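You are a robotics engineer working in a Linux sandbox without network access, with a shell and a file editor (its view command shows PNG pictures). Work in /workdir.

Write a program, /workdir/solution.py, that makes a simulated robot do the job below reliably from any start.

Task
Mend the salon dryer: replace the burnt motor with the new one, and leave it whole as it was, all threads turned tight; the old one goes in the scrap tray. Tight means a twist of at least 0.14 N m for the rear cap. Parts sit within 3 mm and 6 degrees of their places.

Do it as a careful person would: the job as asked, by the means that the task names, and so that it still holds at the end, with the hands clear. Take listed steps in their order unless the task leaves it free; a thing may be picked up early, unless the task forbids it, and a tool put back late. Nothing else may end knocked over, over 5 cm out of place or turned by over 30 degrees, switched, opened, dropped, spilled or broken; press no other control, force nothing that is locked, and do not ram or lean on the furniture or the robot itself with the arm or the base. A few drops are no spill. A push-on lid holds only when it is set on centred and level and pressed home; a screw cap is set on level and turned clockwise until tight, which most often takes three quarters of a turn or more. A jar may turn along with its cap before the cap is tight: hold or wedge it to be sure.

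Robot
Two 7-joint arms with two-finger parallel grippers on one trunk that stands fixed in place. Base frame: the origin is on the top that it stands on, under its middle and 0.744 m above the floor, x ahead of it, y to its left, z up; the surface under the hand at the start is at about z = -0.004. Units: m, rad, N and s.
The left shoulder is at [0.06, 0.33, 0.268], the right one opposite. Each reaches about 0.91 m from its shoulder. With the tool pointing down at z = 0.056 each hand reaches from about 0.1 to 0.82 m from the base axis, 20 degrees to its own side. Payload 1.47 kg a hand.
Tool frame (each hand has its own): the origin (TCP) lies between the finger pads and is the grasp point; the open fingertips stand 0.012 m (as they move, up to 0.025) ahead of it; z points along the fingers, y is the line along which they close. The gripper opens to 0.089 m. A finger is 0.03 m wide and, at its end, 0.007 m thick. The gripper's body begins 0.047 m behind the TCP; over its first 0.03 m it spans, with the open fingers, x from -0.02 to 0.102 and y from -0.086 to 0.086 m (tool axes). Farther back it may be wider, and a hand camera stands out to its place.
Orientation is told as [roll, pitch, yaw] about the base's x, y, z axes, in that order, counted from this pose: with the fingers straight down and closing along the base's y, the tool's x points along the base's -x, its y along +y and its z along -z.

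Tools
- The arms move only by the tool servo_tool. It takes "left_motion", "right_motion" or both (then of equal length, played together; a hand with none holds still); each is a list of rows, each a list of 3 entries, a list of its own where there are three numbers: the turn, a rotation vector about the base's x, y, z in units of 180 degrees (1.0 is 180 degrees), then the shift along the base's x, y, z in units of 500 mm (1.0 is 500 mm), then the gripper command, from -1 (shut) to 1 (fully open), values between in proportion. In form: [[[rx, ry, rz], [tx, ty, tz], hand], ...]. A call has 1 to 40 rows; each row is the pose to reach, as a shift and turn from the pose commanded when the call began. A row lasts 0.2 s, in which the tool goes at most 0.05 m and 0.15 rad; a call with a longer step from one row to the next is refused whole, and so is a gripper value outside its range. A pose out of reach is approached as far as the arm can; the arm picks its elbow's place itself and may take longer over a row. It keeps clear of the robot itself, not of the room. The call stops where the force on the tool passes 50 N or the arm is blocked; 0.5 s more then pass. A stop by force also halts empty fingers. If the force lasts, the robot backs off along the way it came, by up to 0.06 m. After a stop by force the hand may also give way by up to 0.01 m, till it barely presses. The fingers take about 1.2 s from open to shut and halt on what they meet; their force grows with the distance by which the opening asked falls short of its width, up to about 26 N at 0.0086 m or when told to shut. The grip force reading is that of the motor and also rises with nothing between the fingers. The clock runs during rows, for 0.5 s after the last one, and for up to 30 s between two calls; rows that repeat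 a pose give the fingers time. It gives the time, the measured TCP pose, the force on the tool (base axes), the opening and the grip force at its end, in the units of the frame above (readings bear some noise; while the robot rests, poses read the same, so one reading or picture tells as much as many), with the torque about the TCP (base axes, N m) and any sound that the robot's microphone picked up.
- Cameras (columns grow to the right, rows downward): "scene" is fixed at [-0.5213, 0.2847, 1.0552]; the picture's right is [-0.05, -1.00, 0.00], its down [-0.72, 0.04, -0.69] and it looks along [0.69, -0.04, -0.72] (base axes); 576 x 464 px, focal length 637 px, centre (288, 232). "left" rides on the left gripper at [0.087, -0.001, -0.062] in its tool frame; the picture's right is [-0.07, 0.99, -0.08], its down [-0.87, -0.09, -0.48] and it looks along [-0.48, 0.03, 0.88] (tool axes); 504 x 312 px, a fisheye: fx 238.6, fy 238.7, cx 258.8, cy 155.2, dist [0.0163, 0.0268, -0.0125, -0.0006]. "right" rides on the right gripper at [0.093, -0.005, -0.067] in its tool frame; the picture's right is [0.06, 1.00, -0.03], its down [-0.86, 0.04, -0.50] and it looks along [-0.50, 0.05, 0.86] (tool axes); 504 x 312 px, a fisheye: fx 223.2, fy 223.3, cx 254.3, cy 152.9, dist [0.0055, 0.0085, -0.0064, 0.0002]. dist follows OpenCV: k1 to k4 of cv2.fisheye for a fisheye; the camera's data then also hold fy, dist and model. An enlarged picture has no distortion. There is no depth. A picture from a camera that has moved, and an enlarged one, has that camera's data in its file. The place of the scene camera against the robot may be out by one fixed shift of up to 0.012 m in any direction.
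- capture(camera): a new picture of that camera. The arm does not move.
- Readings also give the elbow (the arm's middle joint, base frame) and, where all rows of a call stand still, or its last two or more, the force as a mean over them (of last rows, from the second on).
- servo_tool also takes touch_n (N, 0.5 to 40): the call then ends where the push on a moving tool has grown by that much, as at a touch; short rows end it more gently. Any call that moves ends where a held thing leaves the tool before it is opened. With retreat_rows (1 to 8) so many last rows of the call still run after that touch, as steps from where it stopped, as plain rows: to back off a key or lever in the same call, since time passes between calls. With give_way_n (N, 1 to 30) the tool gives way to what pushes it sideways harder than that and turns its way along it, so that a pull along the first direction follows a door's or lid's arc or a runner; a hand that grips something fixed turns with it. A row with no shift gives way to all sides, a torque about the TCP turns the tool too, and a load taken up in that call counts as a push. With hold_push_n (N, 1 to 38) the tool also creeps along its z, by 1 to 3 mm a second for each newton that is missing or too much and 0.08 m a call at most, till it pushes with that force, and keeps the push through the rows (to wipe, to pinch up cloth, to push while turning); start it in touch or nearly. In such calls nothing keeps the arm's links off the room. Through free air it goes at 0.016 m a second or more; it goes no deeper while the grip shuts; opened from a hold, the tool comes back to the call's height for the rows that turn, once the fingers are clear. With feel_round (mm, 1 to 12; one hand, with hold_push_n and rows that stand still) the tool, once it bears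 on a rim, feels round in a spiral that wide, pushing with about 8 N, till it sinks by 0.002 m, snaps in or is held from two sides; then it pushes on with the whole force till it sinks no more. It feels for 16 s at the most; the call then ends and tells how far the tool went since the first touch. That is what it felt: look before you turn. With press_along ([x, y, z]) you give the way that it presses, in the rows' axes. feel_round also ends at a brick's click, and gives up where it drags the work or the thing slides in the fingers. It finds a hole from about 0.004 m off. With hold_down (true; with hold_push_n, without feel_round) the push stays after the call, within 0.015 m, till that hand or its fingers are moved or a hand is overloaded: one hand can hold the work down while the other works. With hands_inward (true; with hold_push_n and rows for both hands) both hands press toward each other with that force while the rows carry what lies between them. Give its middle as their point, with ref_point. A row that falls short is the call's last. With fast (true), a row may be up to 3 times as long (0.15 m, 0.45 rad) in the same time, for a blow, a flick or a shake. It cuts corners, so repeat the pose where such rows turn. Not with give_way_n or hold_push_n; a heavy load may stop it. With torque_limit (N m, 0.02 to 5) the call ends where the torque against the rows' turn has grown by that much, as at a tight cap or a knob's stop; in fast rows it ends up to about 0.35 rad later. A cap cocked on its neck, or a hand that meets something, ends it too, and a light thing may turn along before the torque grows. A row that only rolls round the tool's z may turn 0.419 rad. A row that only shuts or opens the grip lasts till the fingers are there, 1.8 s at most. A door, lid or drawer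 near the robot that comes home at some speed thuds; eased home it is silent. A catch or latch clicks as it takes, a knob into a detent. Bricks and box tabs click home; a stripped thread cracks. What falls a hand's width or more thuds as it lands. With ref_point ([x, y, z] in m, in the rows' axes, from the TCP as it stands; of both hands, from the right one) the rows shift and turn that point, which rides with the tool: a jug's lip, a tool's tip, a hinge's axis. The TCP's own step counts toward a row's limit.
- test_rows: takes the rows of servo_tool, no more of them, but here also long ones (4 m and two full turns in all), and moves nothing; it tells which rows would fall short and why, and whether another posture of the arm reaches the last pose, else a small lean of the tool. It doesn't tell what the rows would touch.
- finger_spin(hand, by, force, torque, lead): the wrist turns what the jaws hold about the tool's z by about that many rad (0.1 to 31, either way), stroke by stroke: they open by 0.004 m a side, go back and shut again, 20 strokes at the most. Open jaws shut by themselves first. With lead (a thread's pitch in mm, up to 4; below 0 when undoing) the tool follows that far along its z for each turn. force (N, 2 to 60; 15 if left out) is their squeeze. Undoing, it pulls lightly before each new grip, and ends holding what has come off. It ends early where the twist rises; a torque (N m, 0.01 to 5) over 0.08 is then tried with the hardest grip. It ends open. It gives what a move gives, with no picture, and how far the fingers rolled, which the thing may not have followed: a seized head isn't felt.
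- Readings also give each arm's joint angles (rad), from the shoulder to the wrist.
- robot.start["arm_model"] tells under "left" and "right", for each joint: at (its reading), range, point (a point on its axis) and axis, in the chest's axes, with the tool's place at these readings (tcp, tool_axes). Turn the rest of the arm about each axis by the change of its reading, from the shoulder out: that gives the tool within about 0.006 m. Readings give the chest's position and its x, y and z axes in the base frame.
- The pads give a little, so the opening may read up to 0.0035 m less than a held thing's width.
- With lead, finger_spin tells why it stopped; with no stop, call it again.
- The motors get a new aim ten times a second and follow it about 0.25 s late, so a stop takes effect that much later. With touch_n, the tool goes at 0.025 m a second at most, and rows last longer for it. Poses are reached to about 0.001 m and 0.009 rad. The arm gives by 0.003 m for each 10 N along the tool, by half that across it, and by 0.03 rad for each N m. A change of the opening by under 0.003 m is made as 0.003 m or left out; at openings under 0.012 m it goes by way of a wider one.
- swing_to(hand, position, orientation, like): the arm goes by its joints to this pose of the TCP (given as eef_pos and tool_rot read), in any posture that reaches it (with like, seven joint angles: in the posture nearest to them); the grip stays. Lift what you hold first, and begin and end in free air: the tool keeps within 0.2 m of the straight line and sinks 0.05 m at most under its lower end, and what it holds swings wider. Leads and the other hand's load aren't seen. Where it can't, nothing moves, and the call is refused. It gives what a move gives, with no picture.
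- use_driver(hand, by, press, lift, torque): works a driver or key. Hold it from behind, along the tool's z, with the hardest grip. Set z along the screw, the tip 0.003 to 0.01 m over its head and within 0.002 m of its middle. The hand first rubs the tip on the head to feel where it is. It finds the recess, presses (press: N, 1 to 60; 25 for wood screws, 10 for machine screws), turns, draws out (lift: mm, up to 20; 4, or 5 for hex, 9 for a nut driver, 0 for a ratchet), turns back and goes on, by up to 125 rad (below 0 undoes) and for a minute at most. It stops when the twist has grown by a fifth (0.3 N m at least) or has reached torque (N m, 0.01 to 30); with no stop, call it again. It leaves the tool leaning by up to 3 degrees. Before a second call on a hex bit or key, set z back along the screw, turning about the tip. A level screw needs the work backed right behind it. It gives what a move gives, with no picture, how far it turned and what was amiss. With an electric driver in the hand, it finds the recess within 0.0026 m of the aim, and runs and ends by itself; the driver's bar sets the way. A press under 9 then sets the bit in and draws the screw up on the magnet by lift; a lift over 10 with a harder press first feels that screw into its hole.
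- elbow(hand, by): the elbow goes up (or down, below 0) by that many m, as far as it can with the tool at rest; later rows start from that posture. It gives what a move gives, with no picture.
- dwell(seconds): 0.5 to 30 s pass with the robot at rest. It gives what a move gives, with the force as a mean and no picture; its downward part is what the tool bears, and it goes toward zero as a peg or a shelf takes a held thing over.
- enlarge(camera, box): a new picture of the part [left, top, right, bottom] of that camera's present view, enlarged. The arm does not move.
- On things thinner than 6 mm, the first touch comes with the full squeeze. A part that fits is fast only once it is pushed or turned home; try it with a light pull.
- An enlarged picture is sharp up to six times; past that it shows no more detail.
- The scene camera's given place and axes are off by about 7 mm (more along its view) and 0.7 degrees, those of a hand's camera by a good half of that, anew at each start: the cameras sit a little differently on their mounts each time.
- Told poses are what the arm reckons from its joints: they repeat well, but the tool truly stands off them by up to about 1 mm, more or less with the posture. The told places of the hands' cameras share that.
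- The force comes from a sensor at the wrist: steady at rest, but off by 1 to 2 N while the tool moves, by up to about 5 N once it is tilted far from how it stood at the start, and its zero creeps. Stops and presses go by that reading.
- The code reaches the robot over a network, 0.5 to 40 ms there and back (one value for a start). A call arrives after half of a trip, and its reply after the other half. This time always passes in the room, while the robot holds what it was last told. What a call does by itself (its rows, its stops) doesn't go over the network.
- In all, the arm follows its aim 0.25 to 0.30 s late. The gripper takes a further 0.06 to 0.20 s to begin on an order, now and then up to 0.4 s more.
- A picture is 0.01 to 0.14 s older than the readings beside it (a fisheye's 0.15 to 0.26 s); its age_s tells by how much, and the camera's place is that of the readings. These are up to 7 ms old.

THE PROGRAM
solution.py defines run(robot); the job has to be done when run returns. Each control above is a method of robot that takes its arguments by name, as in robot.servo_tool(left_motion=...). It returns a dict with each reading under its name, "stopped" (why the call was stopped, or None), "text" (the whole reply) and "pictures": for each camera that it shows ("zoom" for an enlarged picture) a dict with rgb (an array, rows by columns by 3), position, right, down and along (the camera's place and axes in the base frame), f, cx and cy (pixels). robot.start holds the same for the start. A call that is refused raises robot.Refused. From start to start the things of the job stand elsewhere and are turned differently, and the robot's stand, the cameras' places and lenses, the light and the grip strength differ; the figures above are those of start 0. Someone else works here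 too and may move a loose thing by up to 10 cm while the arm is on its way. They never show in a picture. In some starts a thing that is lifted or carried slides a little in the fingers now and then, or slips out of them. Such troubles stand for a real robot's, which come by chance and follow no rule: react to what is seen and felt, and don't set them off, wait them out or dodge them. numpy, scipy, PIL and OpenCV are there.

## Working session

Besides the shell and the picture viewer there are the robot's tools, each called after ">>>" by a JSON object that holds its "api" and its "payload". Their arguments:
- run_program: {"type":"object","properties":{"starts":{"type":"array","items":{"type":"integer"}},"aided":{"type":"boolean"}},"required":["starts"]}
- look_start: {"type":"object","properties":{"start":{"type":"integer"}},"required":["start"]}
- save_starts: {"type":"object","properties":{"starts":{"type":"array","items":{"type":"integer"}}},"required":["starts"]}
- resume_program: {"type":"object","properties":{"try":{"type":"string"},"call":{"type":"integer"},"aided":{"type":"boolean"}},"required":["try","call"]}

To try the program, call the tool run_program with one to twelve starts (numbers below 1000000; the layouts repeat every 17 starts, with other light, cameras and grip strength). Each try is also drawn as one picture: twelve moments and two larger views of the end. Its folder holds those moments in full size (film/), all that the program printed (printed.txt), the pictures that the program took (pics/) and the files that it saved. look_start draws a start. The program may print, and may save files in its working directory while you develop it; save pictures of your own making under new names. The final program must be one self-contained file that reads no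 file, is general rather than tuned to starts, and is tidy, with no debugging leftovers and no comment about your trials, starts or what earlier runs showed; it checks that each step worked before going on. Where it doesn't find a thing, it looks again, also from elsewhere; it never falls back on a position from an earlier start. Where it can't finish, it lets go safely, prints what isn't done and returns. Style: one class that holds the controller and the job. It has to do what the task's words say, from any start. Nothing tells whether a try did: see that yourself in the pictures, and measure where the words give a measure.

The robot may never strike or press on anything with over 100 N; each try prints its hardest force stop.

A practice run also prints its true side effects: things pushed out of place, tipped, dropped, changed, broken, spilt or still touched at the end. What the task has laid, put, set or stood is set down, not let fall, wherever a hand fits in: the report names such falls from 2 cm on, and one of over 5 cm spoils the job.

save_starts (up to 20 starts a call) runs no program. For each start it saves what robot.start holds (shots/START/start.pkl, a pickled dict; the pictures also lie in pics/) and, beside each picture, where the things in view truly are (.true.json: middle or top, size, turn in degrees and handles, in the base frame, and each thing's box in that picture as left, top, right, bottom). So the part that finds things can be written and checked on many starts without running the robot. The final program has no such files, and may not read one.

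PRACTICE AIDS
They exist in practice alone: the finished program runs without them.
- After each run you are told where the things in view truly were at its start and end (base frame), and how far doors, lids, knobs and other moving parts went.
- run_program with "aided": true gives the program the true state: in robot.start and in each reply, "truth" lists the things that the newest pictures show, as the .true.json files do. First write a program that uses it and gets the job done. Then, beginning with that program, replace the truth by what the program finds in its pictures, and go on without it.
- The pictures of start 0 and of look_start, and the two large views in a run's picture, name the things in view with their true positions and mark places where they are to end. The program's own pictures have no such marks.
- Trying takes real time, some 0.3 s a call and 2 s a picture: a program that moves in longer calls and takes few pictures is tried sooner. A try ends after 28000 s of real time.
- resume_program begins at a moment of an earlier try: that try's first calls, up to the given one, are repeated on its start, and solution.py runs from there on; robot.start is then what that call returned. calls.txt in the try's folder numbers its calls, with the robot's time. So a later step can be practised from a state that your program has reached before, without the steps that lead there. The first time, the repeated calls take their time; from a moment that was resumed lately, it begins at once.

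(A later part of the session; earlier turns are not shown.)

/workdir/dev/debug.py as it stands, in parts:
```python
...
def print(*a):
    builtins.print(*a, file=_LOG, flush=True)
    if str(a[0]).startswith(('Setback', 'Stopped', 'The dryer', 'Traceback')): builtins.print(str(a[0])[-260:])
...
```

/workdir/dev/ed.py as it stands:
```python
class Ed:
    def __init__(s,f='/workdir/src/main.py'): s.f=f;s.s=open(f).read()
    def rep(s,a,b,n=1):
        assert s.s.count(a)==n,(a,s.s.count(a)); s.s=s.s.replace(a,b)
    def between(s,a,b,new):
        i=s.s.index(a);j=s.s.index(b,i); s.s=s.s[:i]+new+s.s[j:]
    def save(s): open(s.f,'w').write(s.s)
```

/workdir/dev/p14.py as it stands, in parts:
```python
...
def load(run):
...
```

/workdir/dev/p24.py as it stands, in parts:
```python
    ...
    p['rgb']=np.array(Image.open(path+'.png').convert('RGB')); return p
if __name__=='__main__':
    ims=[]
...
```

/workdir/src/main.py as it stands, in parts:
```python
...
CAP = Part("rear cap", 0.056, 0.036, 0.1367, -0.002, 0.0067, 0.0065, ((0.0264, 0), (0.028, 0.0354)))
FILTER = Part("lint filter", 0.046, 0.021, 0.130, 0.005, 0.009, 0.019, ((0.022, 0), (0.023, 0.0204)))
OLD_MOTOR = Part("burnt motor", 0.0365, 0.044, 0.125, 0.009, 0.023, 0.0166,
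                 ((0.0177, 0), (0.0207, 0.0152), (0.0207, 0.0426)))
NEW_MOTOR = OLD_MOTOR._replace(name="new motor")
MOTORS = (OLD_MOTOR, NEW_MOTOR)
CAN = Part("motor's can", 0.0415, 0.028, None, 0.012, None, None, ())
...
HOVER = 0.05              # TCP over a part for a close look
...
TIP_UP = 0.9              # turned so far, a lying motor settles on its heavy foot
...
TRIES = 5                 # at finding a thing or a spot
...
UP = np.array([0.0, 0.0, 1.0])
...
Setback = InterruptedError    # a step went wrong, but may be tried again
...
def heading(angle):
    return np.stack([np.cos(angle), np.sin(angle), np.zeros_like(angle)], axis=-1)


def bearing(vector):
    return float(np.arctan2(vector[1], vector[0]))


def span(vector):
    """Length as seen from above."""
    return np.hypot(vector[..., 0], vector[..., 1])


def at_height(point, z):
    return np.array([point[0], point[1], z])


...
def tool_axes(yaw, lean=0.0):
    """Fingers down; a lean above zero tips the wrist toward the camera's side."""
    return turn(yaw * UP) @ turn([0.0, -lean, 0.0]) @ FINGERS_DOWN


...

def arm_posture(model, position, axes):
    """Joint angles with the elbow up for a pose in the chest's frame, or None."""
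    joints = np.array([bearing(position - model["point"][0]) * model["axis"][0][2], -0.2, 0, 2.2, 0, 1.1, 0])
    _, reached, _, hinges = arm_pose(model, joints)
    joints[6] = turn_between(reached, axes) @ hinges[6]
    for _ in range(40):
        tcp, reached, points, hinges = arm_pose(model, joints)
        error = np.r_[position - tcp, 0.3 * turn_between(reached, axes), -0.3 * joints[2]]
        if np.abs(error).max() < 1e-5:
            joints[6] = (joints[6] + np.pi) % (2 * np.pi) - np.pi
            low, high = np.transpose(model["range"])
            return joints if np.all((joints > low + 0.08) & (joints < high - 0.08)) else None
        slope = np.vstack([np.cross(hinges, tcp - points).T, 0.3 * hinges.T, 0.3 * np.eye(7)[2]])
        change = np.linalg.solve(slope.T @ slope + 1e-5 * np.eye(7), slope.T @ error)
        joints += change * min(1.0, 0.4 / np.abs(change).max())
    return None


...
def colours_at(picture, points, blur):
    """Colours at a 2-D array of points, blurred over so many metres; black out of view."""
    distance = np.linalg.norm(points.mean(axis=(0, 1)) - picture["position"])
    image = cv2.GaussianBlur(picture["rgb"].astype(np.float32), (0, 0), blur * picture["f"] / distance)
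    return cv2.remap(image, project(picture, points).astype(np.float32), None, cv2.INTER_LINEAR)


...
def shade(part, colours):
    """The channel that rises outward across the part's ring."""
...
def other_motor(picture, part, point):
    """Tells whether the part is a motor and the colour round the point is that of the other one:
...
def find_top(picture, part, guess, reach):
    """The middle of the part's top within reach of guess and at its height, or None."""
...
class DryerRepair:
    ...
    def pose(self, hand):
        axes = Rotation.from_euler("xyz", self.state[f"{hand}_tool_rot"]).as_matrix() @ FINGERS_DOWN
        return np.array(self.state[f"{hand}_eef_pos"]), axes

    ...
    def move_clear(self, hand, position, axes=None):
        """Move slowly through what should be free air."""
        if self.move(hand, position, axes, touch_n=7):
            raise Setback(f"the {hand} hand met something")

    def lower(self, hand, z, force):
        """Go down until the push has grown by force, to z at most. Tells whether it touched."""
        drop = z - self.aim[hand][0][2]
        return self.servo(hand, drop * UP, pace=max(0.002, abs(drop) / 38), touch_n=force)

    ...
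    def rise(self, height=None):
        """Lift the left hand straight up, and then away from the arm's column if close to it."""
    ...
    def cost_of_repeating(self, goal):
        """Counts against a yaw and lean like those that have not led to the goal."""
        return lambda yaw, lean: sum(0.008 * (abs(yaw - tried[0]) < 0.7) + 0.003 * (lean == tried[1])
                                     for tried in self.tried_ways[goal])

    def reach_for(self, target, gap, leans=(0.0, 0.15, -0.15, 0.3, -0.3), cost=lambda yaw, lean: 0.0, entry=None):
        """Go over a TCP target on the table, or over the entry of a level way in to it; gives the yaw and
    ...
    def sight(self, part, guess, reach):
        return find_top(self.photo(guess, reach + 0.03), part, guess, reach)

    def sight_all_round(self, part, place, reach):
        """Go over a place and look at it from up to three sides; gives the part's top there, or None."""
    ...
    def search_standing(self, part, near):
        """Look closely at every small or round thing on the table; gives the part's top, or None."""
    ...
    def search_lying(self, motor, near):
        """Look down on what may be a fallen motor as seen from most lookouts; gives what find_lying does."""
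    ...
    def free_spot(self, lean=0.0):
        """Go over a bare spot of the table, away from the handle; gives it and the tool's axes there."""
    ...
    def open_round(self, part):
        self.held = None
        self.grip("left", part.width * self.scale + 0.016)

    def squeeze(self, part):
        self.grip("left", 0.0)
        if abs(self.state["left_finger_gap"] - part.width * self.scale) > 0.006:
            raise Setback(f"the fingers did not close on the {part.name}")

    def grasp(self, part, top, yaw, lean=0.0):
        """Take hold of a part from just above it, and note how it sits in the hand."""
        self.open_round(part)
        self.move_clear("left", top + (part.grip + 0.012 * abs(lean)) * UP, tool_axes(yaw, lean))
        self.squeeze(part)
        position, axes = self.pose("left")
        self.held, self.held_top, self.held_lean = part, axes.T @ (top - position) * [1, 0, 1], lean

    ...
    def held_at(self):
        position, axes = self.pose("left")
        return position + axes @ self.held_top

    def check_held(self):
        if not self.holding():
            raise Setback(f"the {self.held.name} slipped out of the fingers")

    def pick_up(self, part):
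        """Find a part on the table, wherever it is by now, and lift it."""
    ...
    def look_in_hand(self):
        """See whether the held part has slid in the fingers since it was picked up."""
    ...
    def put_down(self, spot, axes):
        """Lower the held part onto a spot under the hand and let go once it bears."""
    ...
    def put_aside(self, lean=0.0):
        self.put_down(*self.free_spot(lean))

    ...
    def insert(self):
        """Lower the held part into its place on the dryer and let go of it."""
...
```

>>> {"api": "run_program", "payload": {"starts": [153,154,155,156,157,158,159,160,161,162,164,165], "aided": true}}

```text
start 153: the program ran to its end; ended at 319 s after 213 calls; force stops 0; side effects: none; picture: runs/058_start153/film.png
truly, at the start (base frame, m): new motor middle [0.321, 0.059, 0.018], turned -73.0 degrees; lint filter middle [0.247, 0.111, 0.117], turned -133.0 degrees; rear cap middle [0.247, 0.111, 0.116], turned -46.0 degrees; scrap top [0.235, 0.308, 0.0], turned -78.0 degrees; leaflet middle [0.495, 0.006, 0.139], turned -134.0 degrees; salon dryer middle [0.192, 0.053, 0.054], turned -133.0 degrees; scrap tray middle [0.235, 0.308, 0.009], turned -78.0 degrees
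truly, at the end (base frame, m): new motor middle [0.321, 0.059, 0.018], turned -73.0 degrees; lint filter middle [0.488, 0.191, 0.006], turned 32.0 degrees; rear cap middle [0.426, 0.134, 0.014], turned 129.0 degrees; burnt motor middle [0.247, 0.111, 0.104], turned -132.0 degrees; scrap top [0.235, 0.308, 0.0], turned -78.0 degrees; leaflet middle [0.495, 0.006, 0.139], turned -134.0 degrees; salon dryer middle [0.192, 0.053, 0.054], turned -133.0 degrees; scrap tray middle [0.235, 0.308, 0.009], turned -78.0 degrees
DROP rear cap tilt 0.09 -> moved 0.062 z 0.018 tilt 180
DROP lint filter tilt 0.50 -> moved 0.118 z 0.009 tilt 180
Stopped: test over. Not done: put the burnt motor in the scrap tray; fit the new motor; fit the lint filter; screw the rear cap tight; look over the work.

start 154: the program ran to its end; ended at 321 s after 214 calls; force stops 0; side effects: none; picture: runs/058_start154/film.png
truly, at the start (base frame, m): new motor middle [0.106, 0.205, 0.018], turned 12.0 degrees; lint filter middle [0.313, 0.251, 0.113], turned -86.0 degrees; rear cap middle [0.313, 0.251, 0.112], turned 6.0 degrees; scrap top [0.192, 0.321, 0.001], turned -82.0 degrees; salon dryer middle [0.318, 0.174, 0.052], turned -86.0 degrees; leaflet middle [0.551, 0.165, 0.13], turned -97.0 degrees; scrap tray middle [0.192, 0.321, 0.008], turned -82.0 degrees
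truly, at the end (base frame, m): 
DROP rear cap tilt 0.74 -> moved 0.102 z 0.019 tilt 176
DROP lint filter tilt 0.23 -> moved 0.142 z 0.116 tilt 0
Stopped: test over. Not done: put the burnt motor in the scrap tray; fit the new motor; fit the lint filter; screw the rear cap tight; look over the work.

start 155: the program ran to its end; ended at 327 s after 215 calls; force stops 0; side effects: none; picture: runs/058_start155/film.png
truly, at the start (base frame, m): new motor middle [0.233, 0.208, 0.02], turned -109.0 degrees; lint filter middle [0.322, 0.18, 0.12], turned -93.0 degrees; rear cap middle [0.322, 0.18, 0.118], turned -93.0 degrees; scrap top [0.24, 0.346, 0.001], turned -43.0 degrees; leaflet middle [0.56, 0.103, 0.133], turned -102.0 degrees; salon dryer middle [0.317, 0.099, 0.055], turned -93.0 degrees; scrap tray middle [0.24, 0.346, 0.011], turned -43.0 degrees
truly, at the end (base frame, m): new motor middle [0.233, 0.208, 0.02], turned -109.0 degrees; lint filter middle [0.436, 0.412, 0.008], turned -177.0 degrees; rear cap middle [0.447, 0.329, 0.016], turned -81.0 degrees; burnt motor middle [0.322, 0.18, 0.103], turned -94.0 degrees; scrap top [0.24, 0.346, 0.001], turned -43.0 degrees; scrap tray middle [0.24, 0.346, 0.011], turned -43.0 degrees; salon dryer middle [0.318, 0.1, 0.055], turned -93.0 degrees; leaflet middle [0.56, 0.103, 0.133], turned -102.0 degrees
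DROP rear cap tilt 0.01 -> moved 0.058 z 0.018 tilt 0
DROP lint filter tilt 0.41 -> moved 0.057 z 0.010 tilt 0
Stopped: test over. Not done: put the burnt motor in the scrap tray; fit the new motor; fit the lint filter; screw the rear cap tight; look over the work.

start 156: the program ran to its end; ended at 324 s after 213 calls; force stops 0; side effects: none; picture: runs/058_start156/film.png
truly, at the start (base frame, m): new motor middle [0.226, 0.195, 0.014], turned 29.0 degrees; lint filter middle [0.356, 0.145, 0.109], turned -128.0 degrees; rear cap middle [0.356, 0.145, 0.108], turned -10.0 degrees; scrap top [0.274, 0.311, -0.003], turned -120.0 degrees; leaflet middle [0.514, -0.002, 0.131], turned -139.0 degrees; salon dryer middle [0.309, 0.085, 0.048], turned -128.0 degrees; scrap tray middle [0.274, 0.311, 0.005], turned -120.0 degrees
truly, at the end (base frame, m): new motor middle [0.226, 0.195, 0.014], turned 29.0 degrees; lint filter middle [0.365, 0.339, 0.003], turned 9.0 degrees; rear cap middle [0.489, 0.274, 0.01], turned 153.0 degrees; burnt motor middle [0.356, 0.145, 0.093], turned -129.0 degrees; scrap top [0.274, 0.311, -0.003], turned -120.0 degrees; scrap tray middle [0.274, 0.311, 0.005], turned -120.0 degrees; salon dryer middle [0.309, 0.085, 0.048], turned -128.0 degrees; leaflet middle [0.514, -0.002, 0.131], turned -139.0 degrees
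DROP rear cap tilt 0.02 -> moved 0.058 z 0.017 tilt 180
DROP lint filter tilt 0.72 -> moved 0.055 z 0.010 tilt 180
Stopped: test over. Not done: put the burnt motor in the scrap tray; fit the new motor; fit the lint filter; screw the rear cap tight; look over the work.

start 157: the program ran to its end; ended at 325 s after 213 calls; force stops 0; side effects: none; picture: runs/058_start157/film.png
truly, at the start (base frame, m): new motor middle [0.186, 0.085, 0.014], turned 172.0 degrees; lint filter middle [0.347, 0.214, 0.111], turned -90.0 degrees; rear cap middle [0.347, 0.214, 0.11], turned 43.0 degrees; scrap top [0.241, 0.384, -0.005], turned -119.0 degrees; salon dryer middle [0.347, 0.135, 0.048], turned -90.0 degrees; leaflet middle [0.601, 0.088, 0.13], turned -94.0 degrees; scrap tray middle [0.241, 0.384, 0.003], turned -119.0 degrees
truly, at the end (base frame, m): 
DROP rear cap tilt 0.89 -> moved 0.089 z 0.019 tilt 178
DROP lint filter tilt 0.25 -> moved 0.143 z 0.119 tilt 0
Stopped: test over. Not done: put the burnt motor in the scrap tray; fit the new motor; fit the lint filter; screw the rear cap tight; look over the work.

start 158: the program ran to its end; ended at 326 s after 211 calls; force stops 0; side effects: none; picture: runs/058_start158/film.png
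truly, at the start (base frame, m): new motor middle [0.076, 0.135, 0.017], turned -68.0 degrees; lint filter middle [0.292, 0.141, 0.117], turned -130.0 degrees; rear cap middle [0.292, 0.141, 0.116], turned -12.0 degrees; scrap top [0.272, 0.315, -0.001], turned -123.0 degrees; leaflet middle [0.474, 0.039, 0.133], turned -143.0 degrees; salon dryer middle [0.24, 0.08, 0.053], turned -130.0 degrees; scrap tray middle [0.272, 0.315, 0.008], turned -123.0 degrees
truly, at the end (base frame, m): new motor middle [0.076, 0.135, 0.017], turned -68.0 degrees; lint filter middle [0.327, 0.241, 0.006], turned 15.0 degrees; rear cap middle [0.419, 0.494, 0.013], turned -45.0 degrees; burnt motor middle [0.292, 0.141, 0.099], turned -131.0 degrees; scrap top [0.272, 0.315, -0.001], turned -123.0 degrees; salon dryer middle [0.24, 0.08, 0.053], turned -130.0 degrees; scrap tray middle [0.272, 0.315, 0.008], turned -123.0 degrees; leaflet middle [0.474, 0.039, 0.133], turned -143.0 degrees
DROP rear cap tilt 0.05 -> moved 0.266 z 0.017 tilt 0
DROP lint filter tilt 0.80 -> moved 0.073 z 0.010 tilt 180
Stopped: test over. Not done: put the burnt motor in the scrap tray; fit the new motor; fit the lint filter; screw the rear cap tight; look over the work.

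start 159: the program ran to its end; ended at 325 s after 212 calls; force stops 0; side effects: none; picture: runs/058_start159/film.png
truly, at the start (base frame, m): new motor middle [0.036, 0.107, 0.012], turned 162.0 degrees; lint filter middle [0.323, 0.16, 0.107], turned -129.0 degrees; rear cap middle [0.323, 0.16, 0.106], turned -129.0 degrees; scrap top [0.267, 0.302, -0.005], turned -119.0 degrees; leaflet middle [0.454, -0.052, 0.128], turned -109.0 degrees; salon dryer middle [0.275, 0.101, 0.046], turned -129.0 degrees; scrap tray middle [0.267, 0.302, 0.004], turned -119.0 degrees
truly, at the end (base frame, m): new motor middle [0.036, 0.107, 0.012], turned 162.0 degrees; lint filter middle [0.617, 0.228, 0.001], turned 172.0 degrees; rear cap middle [0.455, 0.321, 0.008], turned -136.0 degrees; burnt motor middle [0.324, 0.161, 0.09], turned -129.0 degrees; scrap top [0.267, 0.302, -0.005], turned -119.0 degrees; leaflet middle [0.454, -0.052, 0.128], turned -109.0 degrees; salon dryer middle [0.275, 0.101, 0.046], turned -129.0 degrees
DROP rear cap tilt 0.30 -> moved 0.065 z 0.016 tilt 0
DROP lint filter tilt 0.13 -> moved 0.099 z 0.009 tilt 0
Stopped: test over. Not done: put the burnt motor in the scrap tray; fit the new motor; fit the lint filter; screw the rear cap tight; look over the work.

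start 160: the program ran to its end; ended at 325 s after 212 calls; force stops 0; side effects: none; picture: runs/058_start160/film.png
truly, at the start (base frame, m): new motor middle [0.327, 0.182, 0.016], turned 70.0 degrees; lint filter middle [0.291, 0.073, 0.117], turned -132.0 degrees; rear cap middle [0.291, 0.073, 0.116], turned 36.0 degrees; scrap top [0.442, 0.25, -0.002], turned -133.0 degrees; leaflet middle [0.507, -0.036, 0.13], turned -139.0 degrees; salon dryer middle [0.237, 0.013, 0.052], turned -132.0 degrees; scrap tray middle [0.442, 0.25, 0.006], turned -133.0 degrees
truly, at the end (base frame, m): new motor middle [0.327, 0.182, 0.016], turned 70.0 degrees; lint filter middle [0.499, 0.349, 0.005], turned -21.0 degrees; rear cap middle [0.291, 0.332, 0.012], turned 41.0 degrees; burnt motor middle [0.291, 0.074, 0.099], turned -132.0 degrees; scrap top [0.442, 0.25, -0.002], turned -133.0 degrees; scrap tray middle [0.442, 0.25, 0.006], turned -133.0 degrees
DROP rear cap tilt 0.05 -> moved 0.041 z 0.018 tilt 0
DROP lint filter tilt 0.27 -> moved 0.125 z 0.011 tilt 180
Stopped: test over. Not done: put the burnt motor in the scrap tray; fit the new motor; fit the lint filter; screw the rear cap tight; look over the work.

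start 161: the program ran to its end; ended at 334 s after 214 calls; force stops 0; side effects: none; picture: runs/058_start161/film.png
truly, at the start (base frame, m): new motor middle [0.197, 0.164, 0.017], turned -65.0 degrees; lint filter middle [0.314, 0.082, 0.111], turned -133.0 degrees; rear cap middle [0.314, 0.082, 0.11], turned -133.0 degrees; scrap top [0.389, 0.249, 0.0], turned -116.0 degrees; leaflet middle [0.541, -0.043, 0.133], turned -124.0 degrees; salon dryer middle [0.262, 0.027, 0.051], turned -133.0 degrees; scrap tray middle [0.389, 0.249, 0.009], turned -116.0 degrees
truly, at the end (base frame, m): new motor middle [0.197, 0.164, 0.017], turned -65.0 degrees; lint filter middle [0.428, 0.377, 0.006], turned -3.0 degrees; rear cap middle [0.51, 0.22, 0.013], turned -32.0 degrees; burnt motor middle [0.315, 0.082, 0.095], turned -134.0 degrees; scrap top [0.387, 0.25, 0.0], turned -115.0 degrees; scrap tray middle [0.387, 0.25, 0.009], turned -115.0 degrees
DROP rear cap tilt 0.77 -> moved 0.033 z 0.017 tilt 180
DROP lint filter tilt 0.17 -> moved 0.130 z 0.010 tilt 180
Stopped: test over. Not done: put the burnt motor in the scrap tray; fit the new motor; fit the lint filter; screw the rear cap tight; look over the work.

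start 162: the program ran to its end; ended at 319 s after 211 calls; force stops 0; side effects: none; picture: runs/058_start162/film.png
truly, at the start (base frame, m): new motor middle [0.115, -0.006, 0.019], turned -85.0 degrees; lint filter middle [0.313, 0.145, 0.12], turned -96.0 degrees; rear cap middle [0.313, 0.145, 0.118], turned -96.0 degrees; scrap top [0.296, 0.278, 0.001], turned -126.0 degrees; salon dryer middle [0.304, 0.064, 0.055], turned -96.0 degrees; leaflet middle [0.574, 0.199, 0.126], turned -113.0 degrees; scrap tray middle [0.296, 0.278, 0.009], turned -126.0 degrees
truly, at the end (base frame, m): new motor middle [0.115, -0.006, 0.019], turned -85.0 degrees; lint filter middle [0.61, 0.51, 0.008], turned 155.0 degrees; rear cap middle [0.508, 0.357, 0.015], turned -82.0 degrees; burnt motor middle [0.313, 0.145, 0.102], turned -96.0 degrees; scrap top [0.296, 0.278, 0.001], turned -126.0 degrees; leaflet middle [0.575, 0.199, 0.126], turned -113.0 degrees
DROP rear cap tilt 0.29 -> moved 0.078 z 0.018 tilt 180
DROP lint filter tilt 0.44 -> moved 0.241 z 0.011 tilt 0
Stopped: test over. Not done: put the burnt motor in the scrap tray; fit the new motor; fit the lint filter; screw the rear cap tight; look over the work.

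start 164: the program ran to its end; ended at 320 s after 212 calls; force stops 0; side effects: none; picture: runs/058_start164/film.png
truly, at the start (base frame, m): new motor middle [0.383, 0.164, 0.021], turned -89.0 degrees; lint filter middle [0.323, 0.078, 0.121], turned -141.0 degrees; rear cap middle [0.323, 0.078, 0.121], turned 27.0 degrees; scrap top [0.335, 0.241, 0.002], turned -141.0 degrees; salon dryer middle [0.26, 0.027, 0.056], turned -141.0 degrees; scrap tray middle [0.335, 0.241, 0.011], turned -141.0 degrees; leaflet middle [0.571, -0.074, 0.142], turned -140.0 degrees
truly, at the end (base frame, m): new motor middle [0.383, 0.164, 0.021], turned -89.0 degrees; lint filter middle [0.529, 0.063, 0.009], turned 154.0 degrees; rear cap middle [0.464, 0.222, 0.027], turned 138.0 degrees; burnt motor middle [0.324, 0.078, 0.104], turned -141.0 degrees; scrap top [0.335, 0.241, 0.002], turned -141.0 degrees; leaflet middle [0.571, -0.074, 0.142], turned -140.0 degrees; salon dryer middle [0.26, 0.028, 0.057], turned -141.0 degrees; scrap tray middle [0.335, 0.241, 0.011], turned -141.0 degrees
DROP rear cap tilt 0.51 -> moved 0.114 z 0.029 tilt 90
DROP lint filter tilt 0.33 -> moved 0.084 z 0.011 tilt 0
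Stopped: test over. Not done: put the burnt motor in the scrap tray; fit the new motor; fit the lint filter; screw the rear cap tight; look over the work.

start 165: the program ran to its end; ended at 325 s after 212 calls; force stops 0; side effects: none; picture: runs/058_start165/film.png
truly, at the start (base frame, m): new motor middle [0.277, 0.29, 0.017], turned -131.0 degrees; lint filter middle [0.363, 0.139, 0.111], turned -130.0 degrees; rear cap middle [0.363, 0.139, 0.109], turned -130.0 degrees; scrap top [0.475, 0.294, 0.0], turned -129.0 degrees; salon dryer middle [0.315, 0.081, 0.05], turned -130.0 degrees; leaflet middle [0.553, -0.046, 0.137], turned -131.0 degrees; scrap tray middle [0.475, 0.294, 0.008], turned -129.0 degrees
truly, at the end (base frame, m): new motor middle [0.277, 0.29, 0.017], turned -131.0 degrees; lint filter middle [0.409, 0.373, 0.006], turned 132.0 degrees; rear cap middle [0.461, 0.418, 0.013], turned -124.0 degrees; burnt motor middle [0.364, 0.139, 0.094], turned -129.0 degrees; scrap top [0.475, 0.294, 0.0], turned -130.0 degrees; scrap tray middle [0.475, 0.294, 0.008], turned -130.0 degrees; salon dryer middle [0.315, 0.081, 0.05], turned -130.0 degrees
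DROP rear cap tilt 0.40 -> moved 0.130 z 0.016 tilt 0
DROP lint filter tilt 0.38 -> moved 0.066 z 0.009 tilt 0
Stopped: test over. Not done: put the burnt motor in the scrap tray; fit the new motor; fit the lint filter; screw the rear cap tight; look over the work.
```

```bash
cd /workdir && cat > dev/p30.py <<'EOF'
import pickle,sys,glob,numpy as np,cv2
sys.path.insert(0,'src')
from main import *
rows=[]
for f in sorted(glob.glob('runs/058*/pics.pkl')):
    P=pickle.load(open(f,'rb'))
    rows.append(np.vstack([cv2.resize(p['pic']['rgb'],(160,160),interpolation=cv2.INTER_AREA) for p in P[-6:]]))
cv2.imwrite('view/a.png',np.hstack(rows)[...,::-1])
EOF
python dev/p30.py
```

```text
(no output)
```

View /workdir/view/a.png

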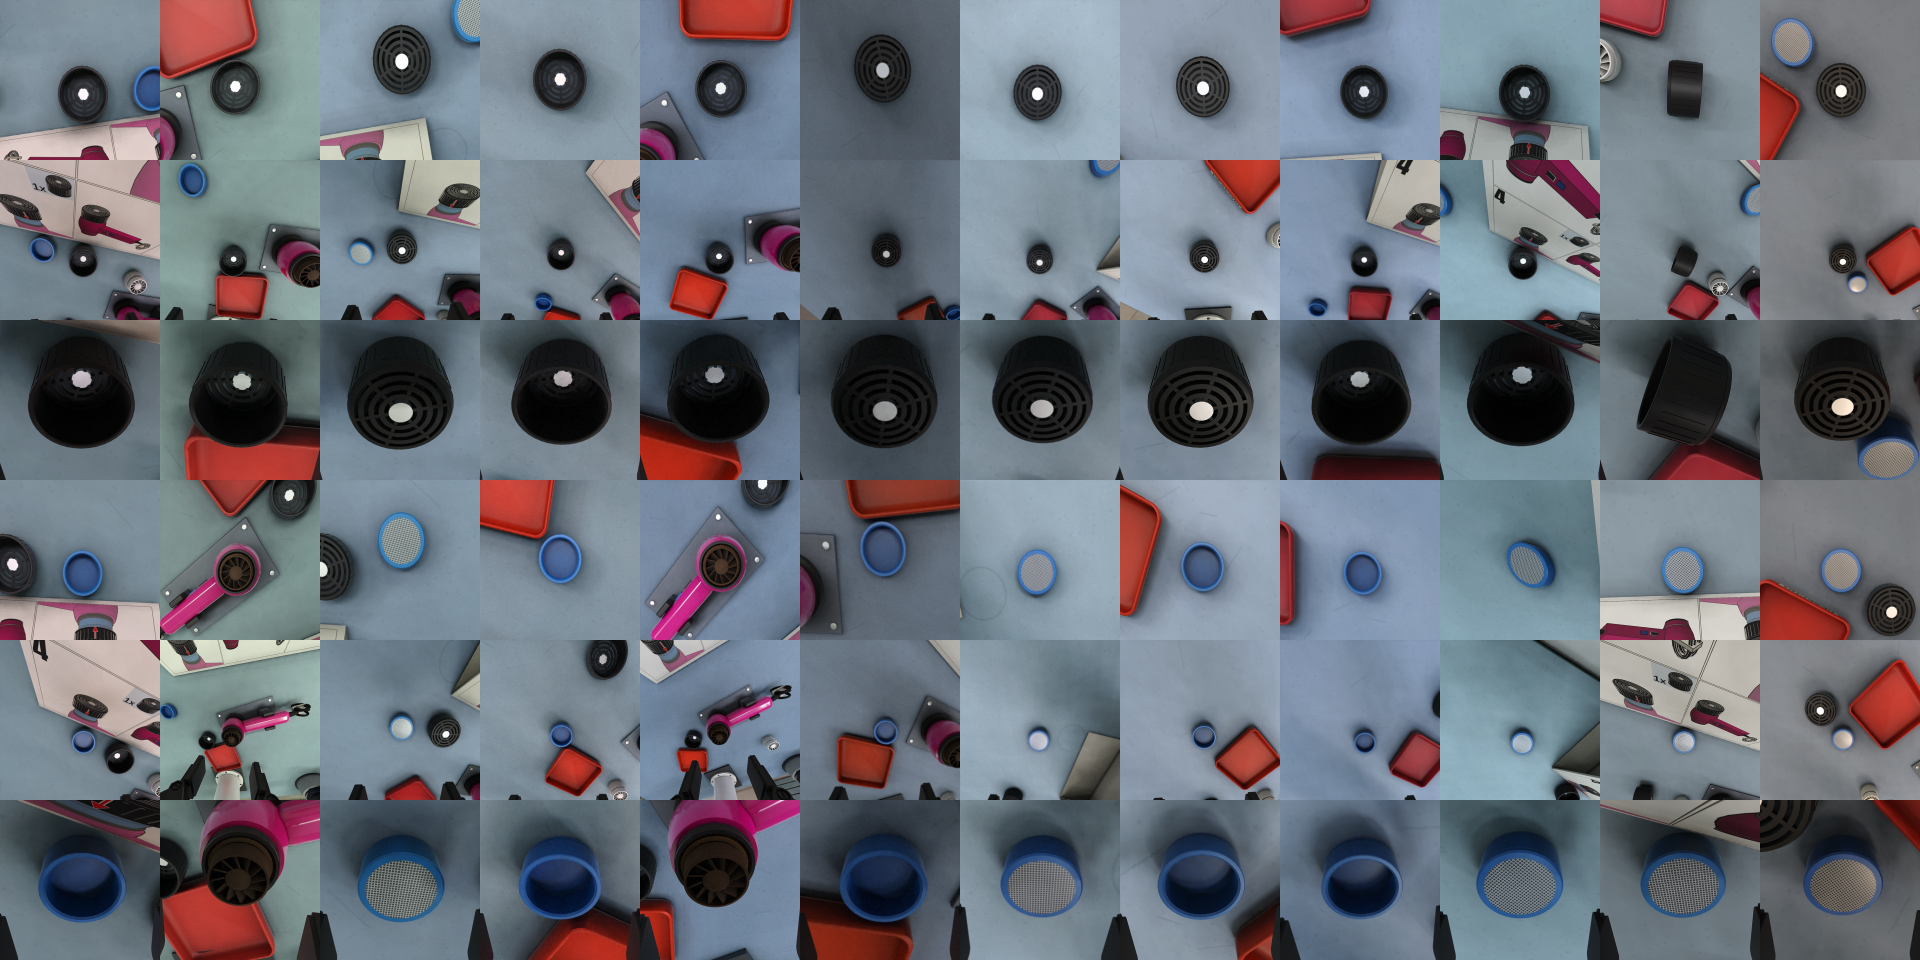

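```bash
cd /workdir && cat > dev/p31.py <<'EOF'
import pickle,sys,glob,numpy as np,cv2
sys.path.insert(0,'src')
from main import *
from multiprocessing import Pool
R=np.arange(0.008,0.026,0.0002)
def job(f):
    out=[]
    try: P=pickle.load(open(f,'rb'))
    except Exception as e: return out
    for i,p in enumerate(P):
        if len(p['args'])<2: continue
        g,rad=p['args']; who='<'.join(p['who'][::-1]); t=p['T'].get('rear cap')
        if '058_' in f and 'scrap' in who:
            if t is None or span(np.array(t['centre'])-g)>0.01: continue
            g=at_height(g,p['table']+CAP.height*p['scale']); reach=0.03; tilt=t['tilt']
        else:
            h=g[2]-p['table']; tilt=0; reach=min(rad-0.03,0.03)
            if p['held'][0] or not (abs(h-CAP.seat*p['scale'])<0.002 or abs(h-CAP.height*p['scale'])<0.001): continue
        top=find_top(p['pic'],CAP,g,reach)
        if top is None: continue
        sp=heading(np.linspace(0,2*np.pi,90,endpoint=False))
        prof=shade(CAP,colours_at(p['pic'],top+sp[:,None]*R[:,None],0.0001))
        out.append((f,i,who,tilt,np.linalg.norm(p['pic']['position']-top),prof.mean(0),np.median(prof,0)))
    return out
if __name__=='__main__':
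    fs=[f for f in sorted(glob.glob('runs/0[45]*/pics.pkl'))]
    with Pool(4) as pool: O=sum(pool.map(job,fs),[])
    pickle.dump(O,open('dev/grille.pkl','wb')); print(len(fs),len(O))
EOF
nproc; time python dev/p31.py; python - <<'EOF'
import pickle,numpy as np,cv2
O=pickle.load(open('/workdir/dev/grille.pkl','rb'))
up=[o for o in O if o[3]<5]; dn=[o for o in O if o[3]>170]
print(len(up),len(dn))
def im(L):
    L=sorted(L,key=lambda o:o[4]); a=np.array([o[6]-o[6][:80].mean() for o in L]); return cv2.resize(np.clip(128-a*300,0,255).astype(np.uint8),(450,900),interpolation=cv2.INTER_NEAREST)
cv2.imwrite('/workdir/view/a.png',np.hstack([im(up),im(dn)]))
EOF
```

```text
2
85 803
752 51
real	0m16.480s
user	0m19.472s
sys	0m7.452s
```

View /workdir/view/a.png

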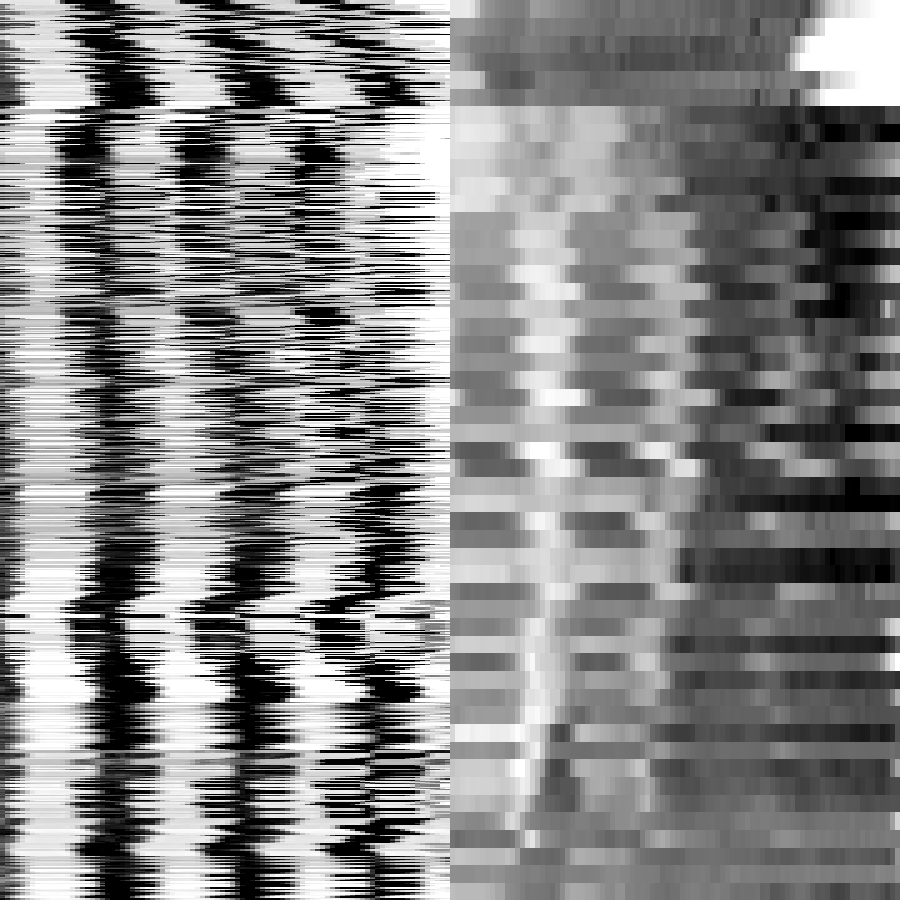

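```bash
cd /workdir && python - <<'EOF'
import pickle,numpy as np,collections
O=pickle.load(open('/workdir/dev/grille.pkl','rb'))
R=np.arange(0.008,0.026,0.0002)
def at(o,r): return np.interp(r,R,o[5])
for name,fn in {'a':lambda o: at(o,0.012)-(at(o,0.0097)+at(o,0.0145))/2,'b':lambda o: at(o,0.012)-at(o,0.0097),'c':lambda o: at(o,0.0118)-(at(o,0.0095)+at(o,0.0142))/2,'d':lambda o: at(o,0.0122)-at(o,0.0148)}.items():
    g=collections.defaultdict(list)
    for o in O: g[('DOWN' if o[3]>170 else 'up')+' '+o[2].split('<')[1][:12]+o[2].split('<')[0][:6]].append(fn(o))
    print(name)
    for k,v in sorted(g.items()): print('  ',k,len(v),np.round(np.percentile(v,[0,2,50,100]),2))
EOF
```

```text
a
   DOWN attemptscrap 51 [-0.49 -0.48 -0.07  0.29]
   up attemptscrap 50 [0.28 0.29 0.55 1.07]
   up calibrateview 501 [-0.65 -0.37  0.52  1.05]
   up look_down_onsight 6 [-0.04 -0.04  0.07  0.25]
   up look_over_wosight 9 [0.41 0.46 0.83 1.02]
   up pick_upsight 77 [0.2  0.25 0.82 1.15]
   up search_dryersight 84 [0.07 0.18 0.53 0.77]
   up search_standsight 2 [0.63 0.63 0.7  0.78]
   up sight_all_rosight 23 [0.35 0.37 0.64 0.85]
b
   DOWN attemptscrap 51 [-0.45 -0.42 -0.04  0.46]
   up attemptscrap 50 [0.35 0.36 0.58 1.07]
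   up calibrateview 501 [-0.51 -0.11  0.52  1.06]
   up look_down_onsight 6 [-0.06 -0.05  0.08  0.24]
   up look_over_wosight 9 [0.52 0.55 0.82 1.03]
   up pick_upsight 77 [0.27 0.35 0.86 1.16]
   up search_dryersight 84 [0.24 0.26 0.53 0.78]
   up search_standsight 2 [0.64 0.64 0.71 0.78]
   up sight_all_rosight 23 [0.42 0.44 0.64 0.86]
c
   DOWN attemptscrap 51 [-0.53 -0.46 -0.1   0.33]
   up attemptscrap 50 [-0.12 -0.03  0.14  1.08]
   up calibrateview 501 [-0.52 -0.36  0.45  1.04]
   up look_down_onsight 6 [-0.06 -0.06 -0.04  0.24]
   up look_over_wosight 9 [-0.2  -0.15  0.39  1.03]
   up pick_upsight 77 [-0.22 -0.08  0.57  1.18]
   up search_dryersight 84 [-0.21 -0.14  0.5   0.76]
   up search_standsight 2 [0.58 0.58 0.7  0.83]
   up sight_all_rosight 23 [-0.1  -0.09  0.57  0.82]
d
   DOWN attemptscrap 51 [-0.55 -0.48 -0.11  0.15]
   up attemptscrap 50 [0.39 0.4  0.72 1.21]
   up calibrateview 501 [-0.8  -0.69  0.53  1.05]
   up look_down_onsight 6 [-0.01 -0.01  0.08  0.27]
   up look_over_wosight 9 [0.78 0.78 0.82 1.  ]
   up pick_upsight 77 [0.3  0.39 0.91 1.23]
   up search_dryersight 84 [0.26 0.28 0.58 0.77]
   up search_standsight 2 [0.62 0.63 0.68 0.74]
   up sight_all_rosight 23 [0.56 0.57 0.66 0.83]
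```

```bash
cd /workdir && python - <<'EOF'
import pickle,numpy as np,collections
O=pickle.load(open('/workdir/dev/grille.pkl','rb'))
R=np.arange(0.008,0.026,0.0002)
def at(o,r,k=6): return np.interp(r,R,o[k])
def e(o,k=6,S=(0.96,1,1.04,1.08)):
    return max(min(at(o,0.0122*s,k),at(o,0.0174*s,k))-at(o,0.0148*s,k) for s in S)
def amp(o):
    r=R[(R>0.0088)&(R<0.0196)]; p=at(o,r); p=p-np.polyval(np.polyfit(r,p,1),r); return 2*abs(np.mean(p*np.exp(2j*np.pi*r/0.0052)))
for name,fn in {'e':e,'e1':lambda o:e(o,6,(1.01,)),'ewide':lambda o:e(o,6,np.arange(0.88,1.15,0.02)),'amp':amp}.items():
    g=collections.defaultdict(list)
    for o in O: g[('DOWN' if o[3]>170 else 'up')+' '+o[2].split('<')[1][:12]+o[2].split('<')[0][:6]].append(fn(o))
    print(name)
    for k,v in sorted(g.items()): print('  ',k,len(v),np.round(np.percentile(v,[0,2,50,90,100]),2))
EOF
```

```text
e
   DOWN attemptscrap 51 [-0.31 -0.24  0.06  0.25  0.5 ]
   up attemptscrap 50 [0.44 0.45 0.99 1.23 1.37]
   up calibrateview 501 [-0.49 -0.22  0.69  1.01  1.39]
   up look_down_onsight 6 [0.05 0.06 0.19 0.31 0.35]
   up look_over_wosight 9 [1.01 1.02 1.11 1.21 1.24]
   up pick_upsight 77 [0.68 0.7  1.07 1.23 1.41]
   up search_dryersight 84 [0.16 0.2  0.73 0.93 0.98]
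   up search_standsight 2 [0.71 0.72 0.88 1.01 1.05]
   up sight_all_rosight 23 [0.62 0.63 0.83 0.97 1.  ]
e1
   DOWN attemptscrap 51 [-0.54 -0.54 -0.11  0.09  0.29]
   up attemptscrap 50 [0.42 0.43 0.8  1.2  1.27]
   up calibrateview 501 [-1.19 -0.87  0.37  0.89  1.3 ]
   up look_down_onsight 6 [-0.1  -0.09  0.04  0.15  0.19]
   up look_over_wosight 9 [0.88 0.89 1.08 1.17 1.2 ]
   up pick_upsight 77 [0.41 0.47 1.03 1.19 1.39]
   up search_dryersight 84 [0.16 0.19 0.67 0.83 0.94]
   up search_standsight 2 [0.71 0.71 0.78 0.84 0.85]
   up sight_all_rosight 23 [0.54 0.56 0.8  0.97 1.06]
ewide
   DOWN attemptscrap 51 [-0.04 -0.02  0.11  0.36  0.54]
   up attemptscrap 50 [0.44 0.45 1.02 1.27 1.47]
   up calibrateview 501 [0.17 0.24 0.75 1.04 1.39]
   up look_down_onsight 6 [0.2  0.2  0.28 0.35 0.35]
   up look_over_wosight 9 [1.04 1.05 1.14 1.22 1.24]
   up pick_upsight 77 [0.7  0.72 1.08 1.23 1.41]
   up search_dryersight 84 [0.16 0.2  0.74 0.93 0.98]
   up search_standsight 2 [0.71 0.72 0.88 1.01 1.05]
   up sight_all_rosight 23 [0.62 0.64 0.83 1.01 1.07]
amp
   DOWN attemptscrap 51 [0.   0.01 0.09 0.22 0.3 ]
   up attemptscrap 50 [0.24 0.24 0.47 0.64 0.7 ]
   up calibrateview 501 [0.08 0.12 0.4  0.56 0.71]
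   up look_down_onsight 6 [0.09 0.09 0.13 0.14 0.15]
   up look_over_wosight 9 [0.52 0.52 0.59 0.65 0.7 ]
   up pick_upsight 77 [0.32 0.33 0.54 0.62 0.76]
   up search_dryersight 84 [0.09 0.1  0.39 0.52 0.56]
   up search_standsight 2 [0.37 0.37 0.45 0.52 0.53]
   up sight_all_rosight 23 [0.33 0.34 0.44 0.52 0.58]
```

```bash
cd /workdir && python - <<'EOF'
import sys; sys.path.insert(0,'dev')
from ed import Ed
e=Ed()
e.rep('''UPTURNED = {motor: motor._replace(width=CAN.width, ring=0.0178) for motor in MOTORS}     # on its fan
''','''ON_FAN = {motor: motor._replace(width=CAN.width, ring=0.0178) for motor in MOTORS}
MOUTH_UP = {cup: cup._replace(ring=cup.width / 2) for cup in (CAP, FILTER)}
UPTURNED = {**ON_FAN, **MOUTH_UP}
''')
e.rep('''    if part is FILTER:
        return (blue - red) / (blue + red + 30)
''','''    if part in (FILTER, MOUTH_UP[FILTER]):
        return (blue - red) / (blue + red + 30) * (1 if part is FILTER else -1)
''')
e.rep('''    if part in UPTURNED.values():
        return np.maximum(likeness''','''    if part in ON_FAN.values():
        return np.maximum(likeness''')
e.rep('''    spokes = heading(np.linspace(0, 2 * np.pi, 180, endpoint=False))
''','''    spokes = heading(np.linspace(0, 2 * np.pi, 180, endpoint=False))
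    if part in MOUTH_UP.values():       # only the rim's far side stands out from the wall below it
        spokes = heading(bearing(centre - picture["position"]) + np.linspace(-1.7, 1.7, 90))
''')
e.between('def other_motor(','def find_top(','''def mistaken(picture, part, point):
    """Tells whether the colour round the point rules out the part: the burnt motor is dark and brown,
    the new one bright and grey, and a cap with its badge in the middle of its outline is upright."""
    middle, rim = (colours_at(picture, point + radius * heading(np.arange(16) * np.pi / 8)[None], 0.001)
                   for radius in (0.003, 0.019))
    if part is MOUTH_UP[CAP]:
        return middle.min() > 2 * rim.mean()
    red, green, blue = (rim if part in ON_FAN.values() else middle).mean(axis=(0, 1))
    ruled_out = NEW_MOTOR if red > 1.35 * blue * (green / 100) ** 0.25 else OLD_MOTOR
    return part in (ruled_out, ON_FAN[ruled_out])


''')
e.rep('other_motor(','mistaken(',2)
e.between('    def pick_up(self, part):','    def look_in_hand(','''    def pick_up(self, part, leans=LEANS):
        """Find a part on the table, wherever it is by now, and lift it."""
        top = near = self.places.pop(part, None)
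        for _ in range(TRIES):
            guess = self.retrieve(part, near) if top is None else top
            self.open_round(part)
            way = self.reach_for(guess + part.grip * UP, self.gap["left"], leans, self.cost_of_repeating(part))
            top = self.sight(part, guess, 0.11)
            if top is not None and span(top - guess) > 0.005:
                continue
            self.tried_ways[part].append(way)
            if top is not None:
                self.move_clear("left", top + HOVER * UP, tool_axes(*way))
                top = self.sight(part, top, 0.012)
            if top is not None:
                self.places[part] = top
                self.grasp(part, top, *way)
                self.tried_ways[part].clear()
                self.rise()
                return self.check_held()
        raise Setback(f"the {part.name} is not where it was seen")

    def retrieve(self, part, near):
        """Search the table for a part, and set it upright if it has fallen over; gives its top."""
        top = self.search_standing(part, near)
        if top is not None and (part is not CAP or self.sight_all_round(MOUTH_UP[CAP], top, 0.03) is None):
            return top
        if part not in UPTURNED:
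            raise Setback(f"the {part.name} is not to be found on the table")
        lying = part in MOTORS and self.search_lying(part, near)
        return self.stand_up(part, *(lying or self.lay_on_side(UPTURNED[part])))

    def lay_on_side(self, upturned):
        """Pick up a part that stands upside down and set it down on its side; gives what find_lying does."""
        self.pick_up(upturned, (0.45, 0.3))
        spot, axes = self.free_spot(self.held_lean - np.pi / 2)
        self.put_down(spot + (upturned.width / 2 - upturned.height) * self.scale * UP, axes)
        toward_top = bearing(axes[:, 2])
        return self.places.pop(upturned) + CAN.height / 2 * self.scale * heading(toward_top), toward_top

    def stand_up(self, part, middle, toward_top):
        """Grip a lying part, and set it down tipped so far toward its foot that it settles on it; gives its top."""
        def top_side(yaw):
            return np.sign(tool_axes(yaw)[:, 0] @ heading(toward_top))

        def unfit(yaw, lean):       # the camera lets the hand tip only a little toward its side
            return np.inf if abs(np.sin(yaw - toward_top)) > 0.1 or lean - top_side(yaw) * TIP_UP > 0.61 else 0.0

        self.open_round(UPTURNED[part])
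        yaw, lean = self.reach_for(middle + CAN.grip * UP, self.gap["left"], (*LEANS, -0.45), unfit)
        axes = tool_axes(yaw, lean)
        target = middle - CAN.grip * axes[:, 2]
        self.move_clear("left", target + HOVER * UP, axes)
        self.lower("left", target[2], 3)
        self.squeeze(UPTURNED[part])
        lean -= top_side(yaw) * TIP_UP
        upright = tool_axes(yaw, lean).T @ UP * (part.height - CAN.height / 2) * self.scale
        self.held, self.held_top = part, axes.T @ (middle - self.pose("left")[0]) + upright
        self.put_aside(lean)
        return self.places.pop(part)

''')
e.rep('leans=(0.0, 0.15, -0.15, 0.3, -0.3), cost','leans, cost')
e.rep('''TIP_UP = 0.9              # turned so far, a lying motor settles on its heavy foot
''','''TIP_UP = 0.9              # turned so far, a lying part settles on its foot
LEANS = (0.0, 0.15, -0.15, 0.3, -0.3)     # of the hand, to keep it clear of what stands near
''')
e.rep('''            self.places[self.held] = at_height(self.held_at(), self.table + self.held.height * self.scale)
''','''            self.places.pop(self.held, None)
''')
e.save()
EOF
cat > dev/p32.py <<'EOF'
import pickle,sys,glob,numpy as np,cv2
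sys.path.insert(0,'src')
from main import *
for f in sorted(glob.glob('runs/058*/pics.pkl')):
    P=pickle.load(open(f,'rb'))
    for part in (CAP,FILTER):
        a=[];b=[]
        for i,p in enumerate(P):
            if len(p['args'])<2 or 'scrap' not in p['who']: continue
            g,rad=p['args']; t=p['T'].get(part.name); c=np.array(t['centre'])
            if span(c-g)>0.01: continue
            g=at_height(g,p['table']+part.height*p['scale'])
            for q,L in ((part,a),(MOUTH_UP[part],b)):
                top=find_top(p['pic'],q,g,rad-0.03)
                L.append('  - ' if top is None else f'{1000*span(top-c):4.1f}')
        print(f[14:17],part.name[-6:],'%3d'%t['tilt'],' '.join(a),'|',' '.join(b))
EOF
python dev/p32.py
```

```text
153 ar cap 180  3.3 19.4 13.5 12.0  6.3 17.0   -   1.0 11.5   -  |   -   1.1   -   1.3   -   1.3  1.2   -    -   1.7
153 filter 180   -    -    -    -    -    -    -   0.4  2.2   -  |  1.1  0.8  1.5  1.1  1.5  1.2  0.9  0.7   -   1.5
154 ar cap 176 11.9  8.6 22.0  8.1 17.6 24.0 17.3  4.9  7.3   -  |   -    -    -    -    -   3.1   -    -    -   2.6
154 filter   0   -    -    -    -    -    -    -    -    -    -  |   -    -    -    -    -    -    -    -    -    - 
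155 ar cap   0  1.2  1.3  1.3  1.0  1.5  1.7  1.4  0.5  0.6  0.6 |   -    -    -    -    -    -    -    -    -    - 
155 filter   0  0.7  0.8  1.0  0.5  1.0  1.3  0.7  0.3  0.4  0.2 |   -    -    -    -    -    -    -    -    -    - 
156 ar cap 180  6.6 11.2   -   4.5 14.7   -    -   2.1 10.3   -  |  0.3  0.9  1.1  0.6  0.8  1.3  2.1   -    -   0.6
156 filter 180  3.9   -    -    -    -    -    -    -    -    -  |   -    -   0.5   -   0.2  0.9  2.3  0.9   -   0.2
157 ar cap 178  8.5  9.6 19.2  6.5 14.6   -  19.6  2.2  9.9   -  |   -    -   2.1   -    -   2.1  1.6   -    -    - 
157 filter   0   -    -    -    -    -    -    -    -    -    -  |   -    -    -    -    -    -    -    -    -    - 
158 ar cap   0  1.8  1.5  1.9  1.7  2.1  1.9  1.1  2.5  1.7  1.8 |   -    -    -    -    -    -    -    -    -    - 
158 filter 180   -    -    -    -   5.6   -    -   1.5   -    -  |   -   0.9   -    -    -    -   0.8   -    -   1.1
159 ar cap   0  0.8  1.1  1.1  1.2  0.8  1.2  1.3  2.7  1.6  1.7 |   -    -    -    -    -    -    -    -    -    - 
159 filter   0  0.7  0.9  1.5  0.8  1.0  1.7  1.0  2.5  1.1  1.2 |   -    -    -    -    -    -    -    -    -    - 
160 ar cap   0  0.7  0.7  1.2  0.5  0.8  1.8  1.1  0.8  0.3  0.2 |   -    -    -    -    -    -    -    -    -    - 
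160 filter 180   -    -    -   1.7   -    -    -   0.8  1.6   -  |   -   0.5  1.9   -   1.5  2.7  1.5   -    -    - 
161 ar cap 180  5.3 14.8 19.4  7.6 12.7 22.8   -   2.7 10.2   -  |  0.3  0.9  1.1  0.5  0.9  1.9  1.7   -    -   0.2
161 filter 180   -    -    -    -    -    -    -    -    -    -  |   -   0.5  2.7   -   2.3  3.5  0.7  1.5   -    - 
162 ar cap 180 10.4  8.0   -   3.0 18.9   -    -   2.8 12.3   -  |   -    -   2.0   -   1.5  1.7  0.1   -   1.7  1.4
162 filter   0  1.8  1.7  3.3  1.7  2.2  3.1  1.9  1.6  1.8  1.5 |   -    -    -    -    -    -    -    -    -    - 
164 ar cap  90   -    -    -    -    -    -    -    -    -    -  |   -    -    -    -    -    -    -    -    -    - 
164 filter   0  0.6  0.6  0.9  0.4  0.7  0.8  1.8  0.4  0.4  0.3 |   -    -    -    -    -    -    -    -    -    - 
165 ar cap   0  1.3  0.3  2.5  1.1  1.9  2.5  0.2  0.9  0.6  0.5 |   -    -    -    -    -    -    -    -    -    - 
165 filter   0  1.4  0.8  2.0   -   1.9  2.0  0.8  0.9  0.8  1.0 |   -    -    -    -    -    -    -    -    -    - 
```

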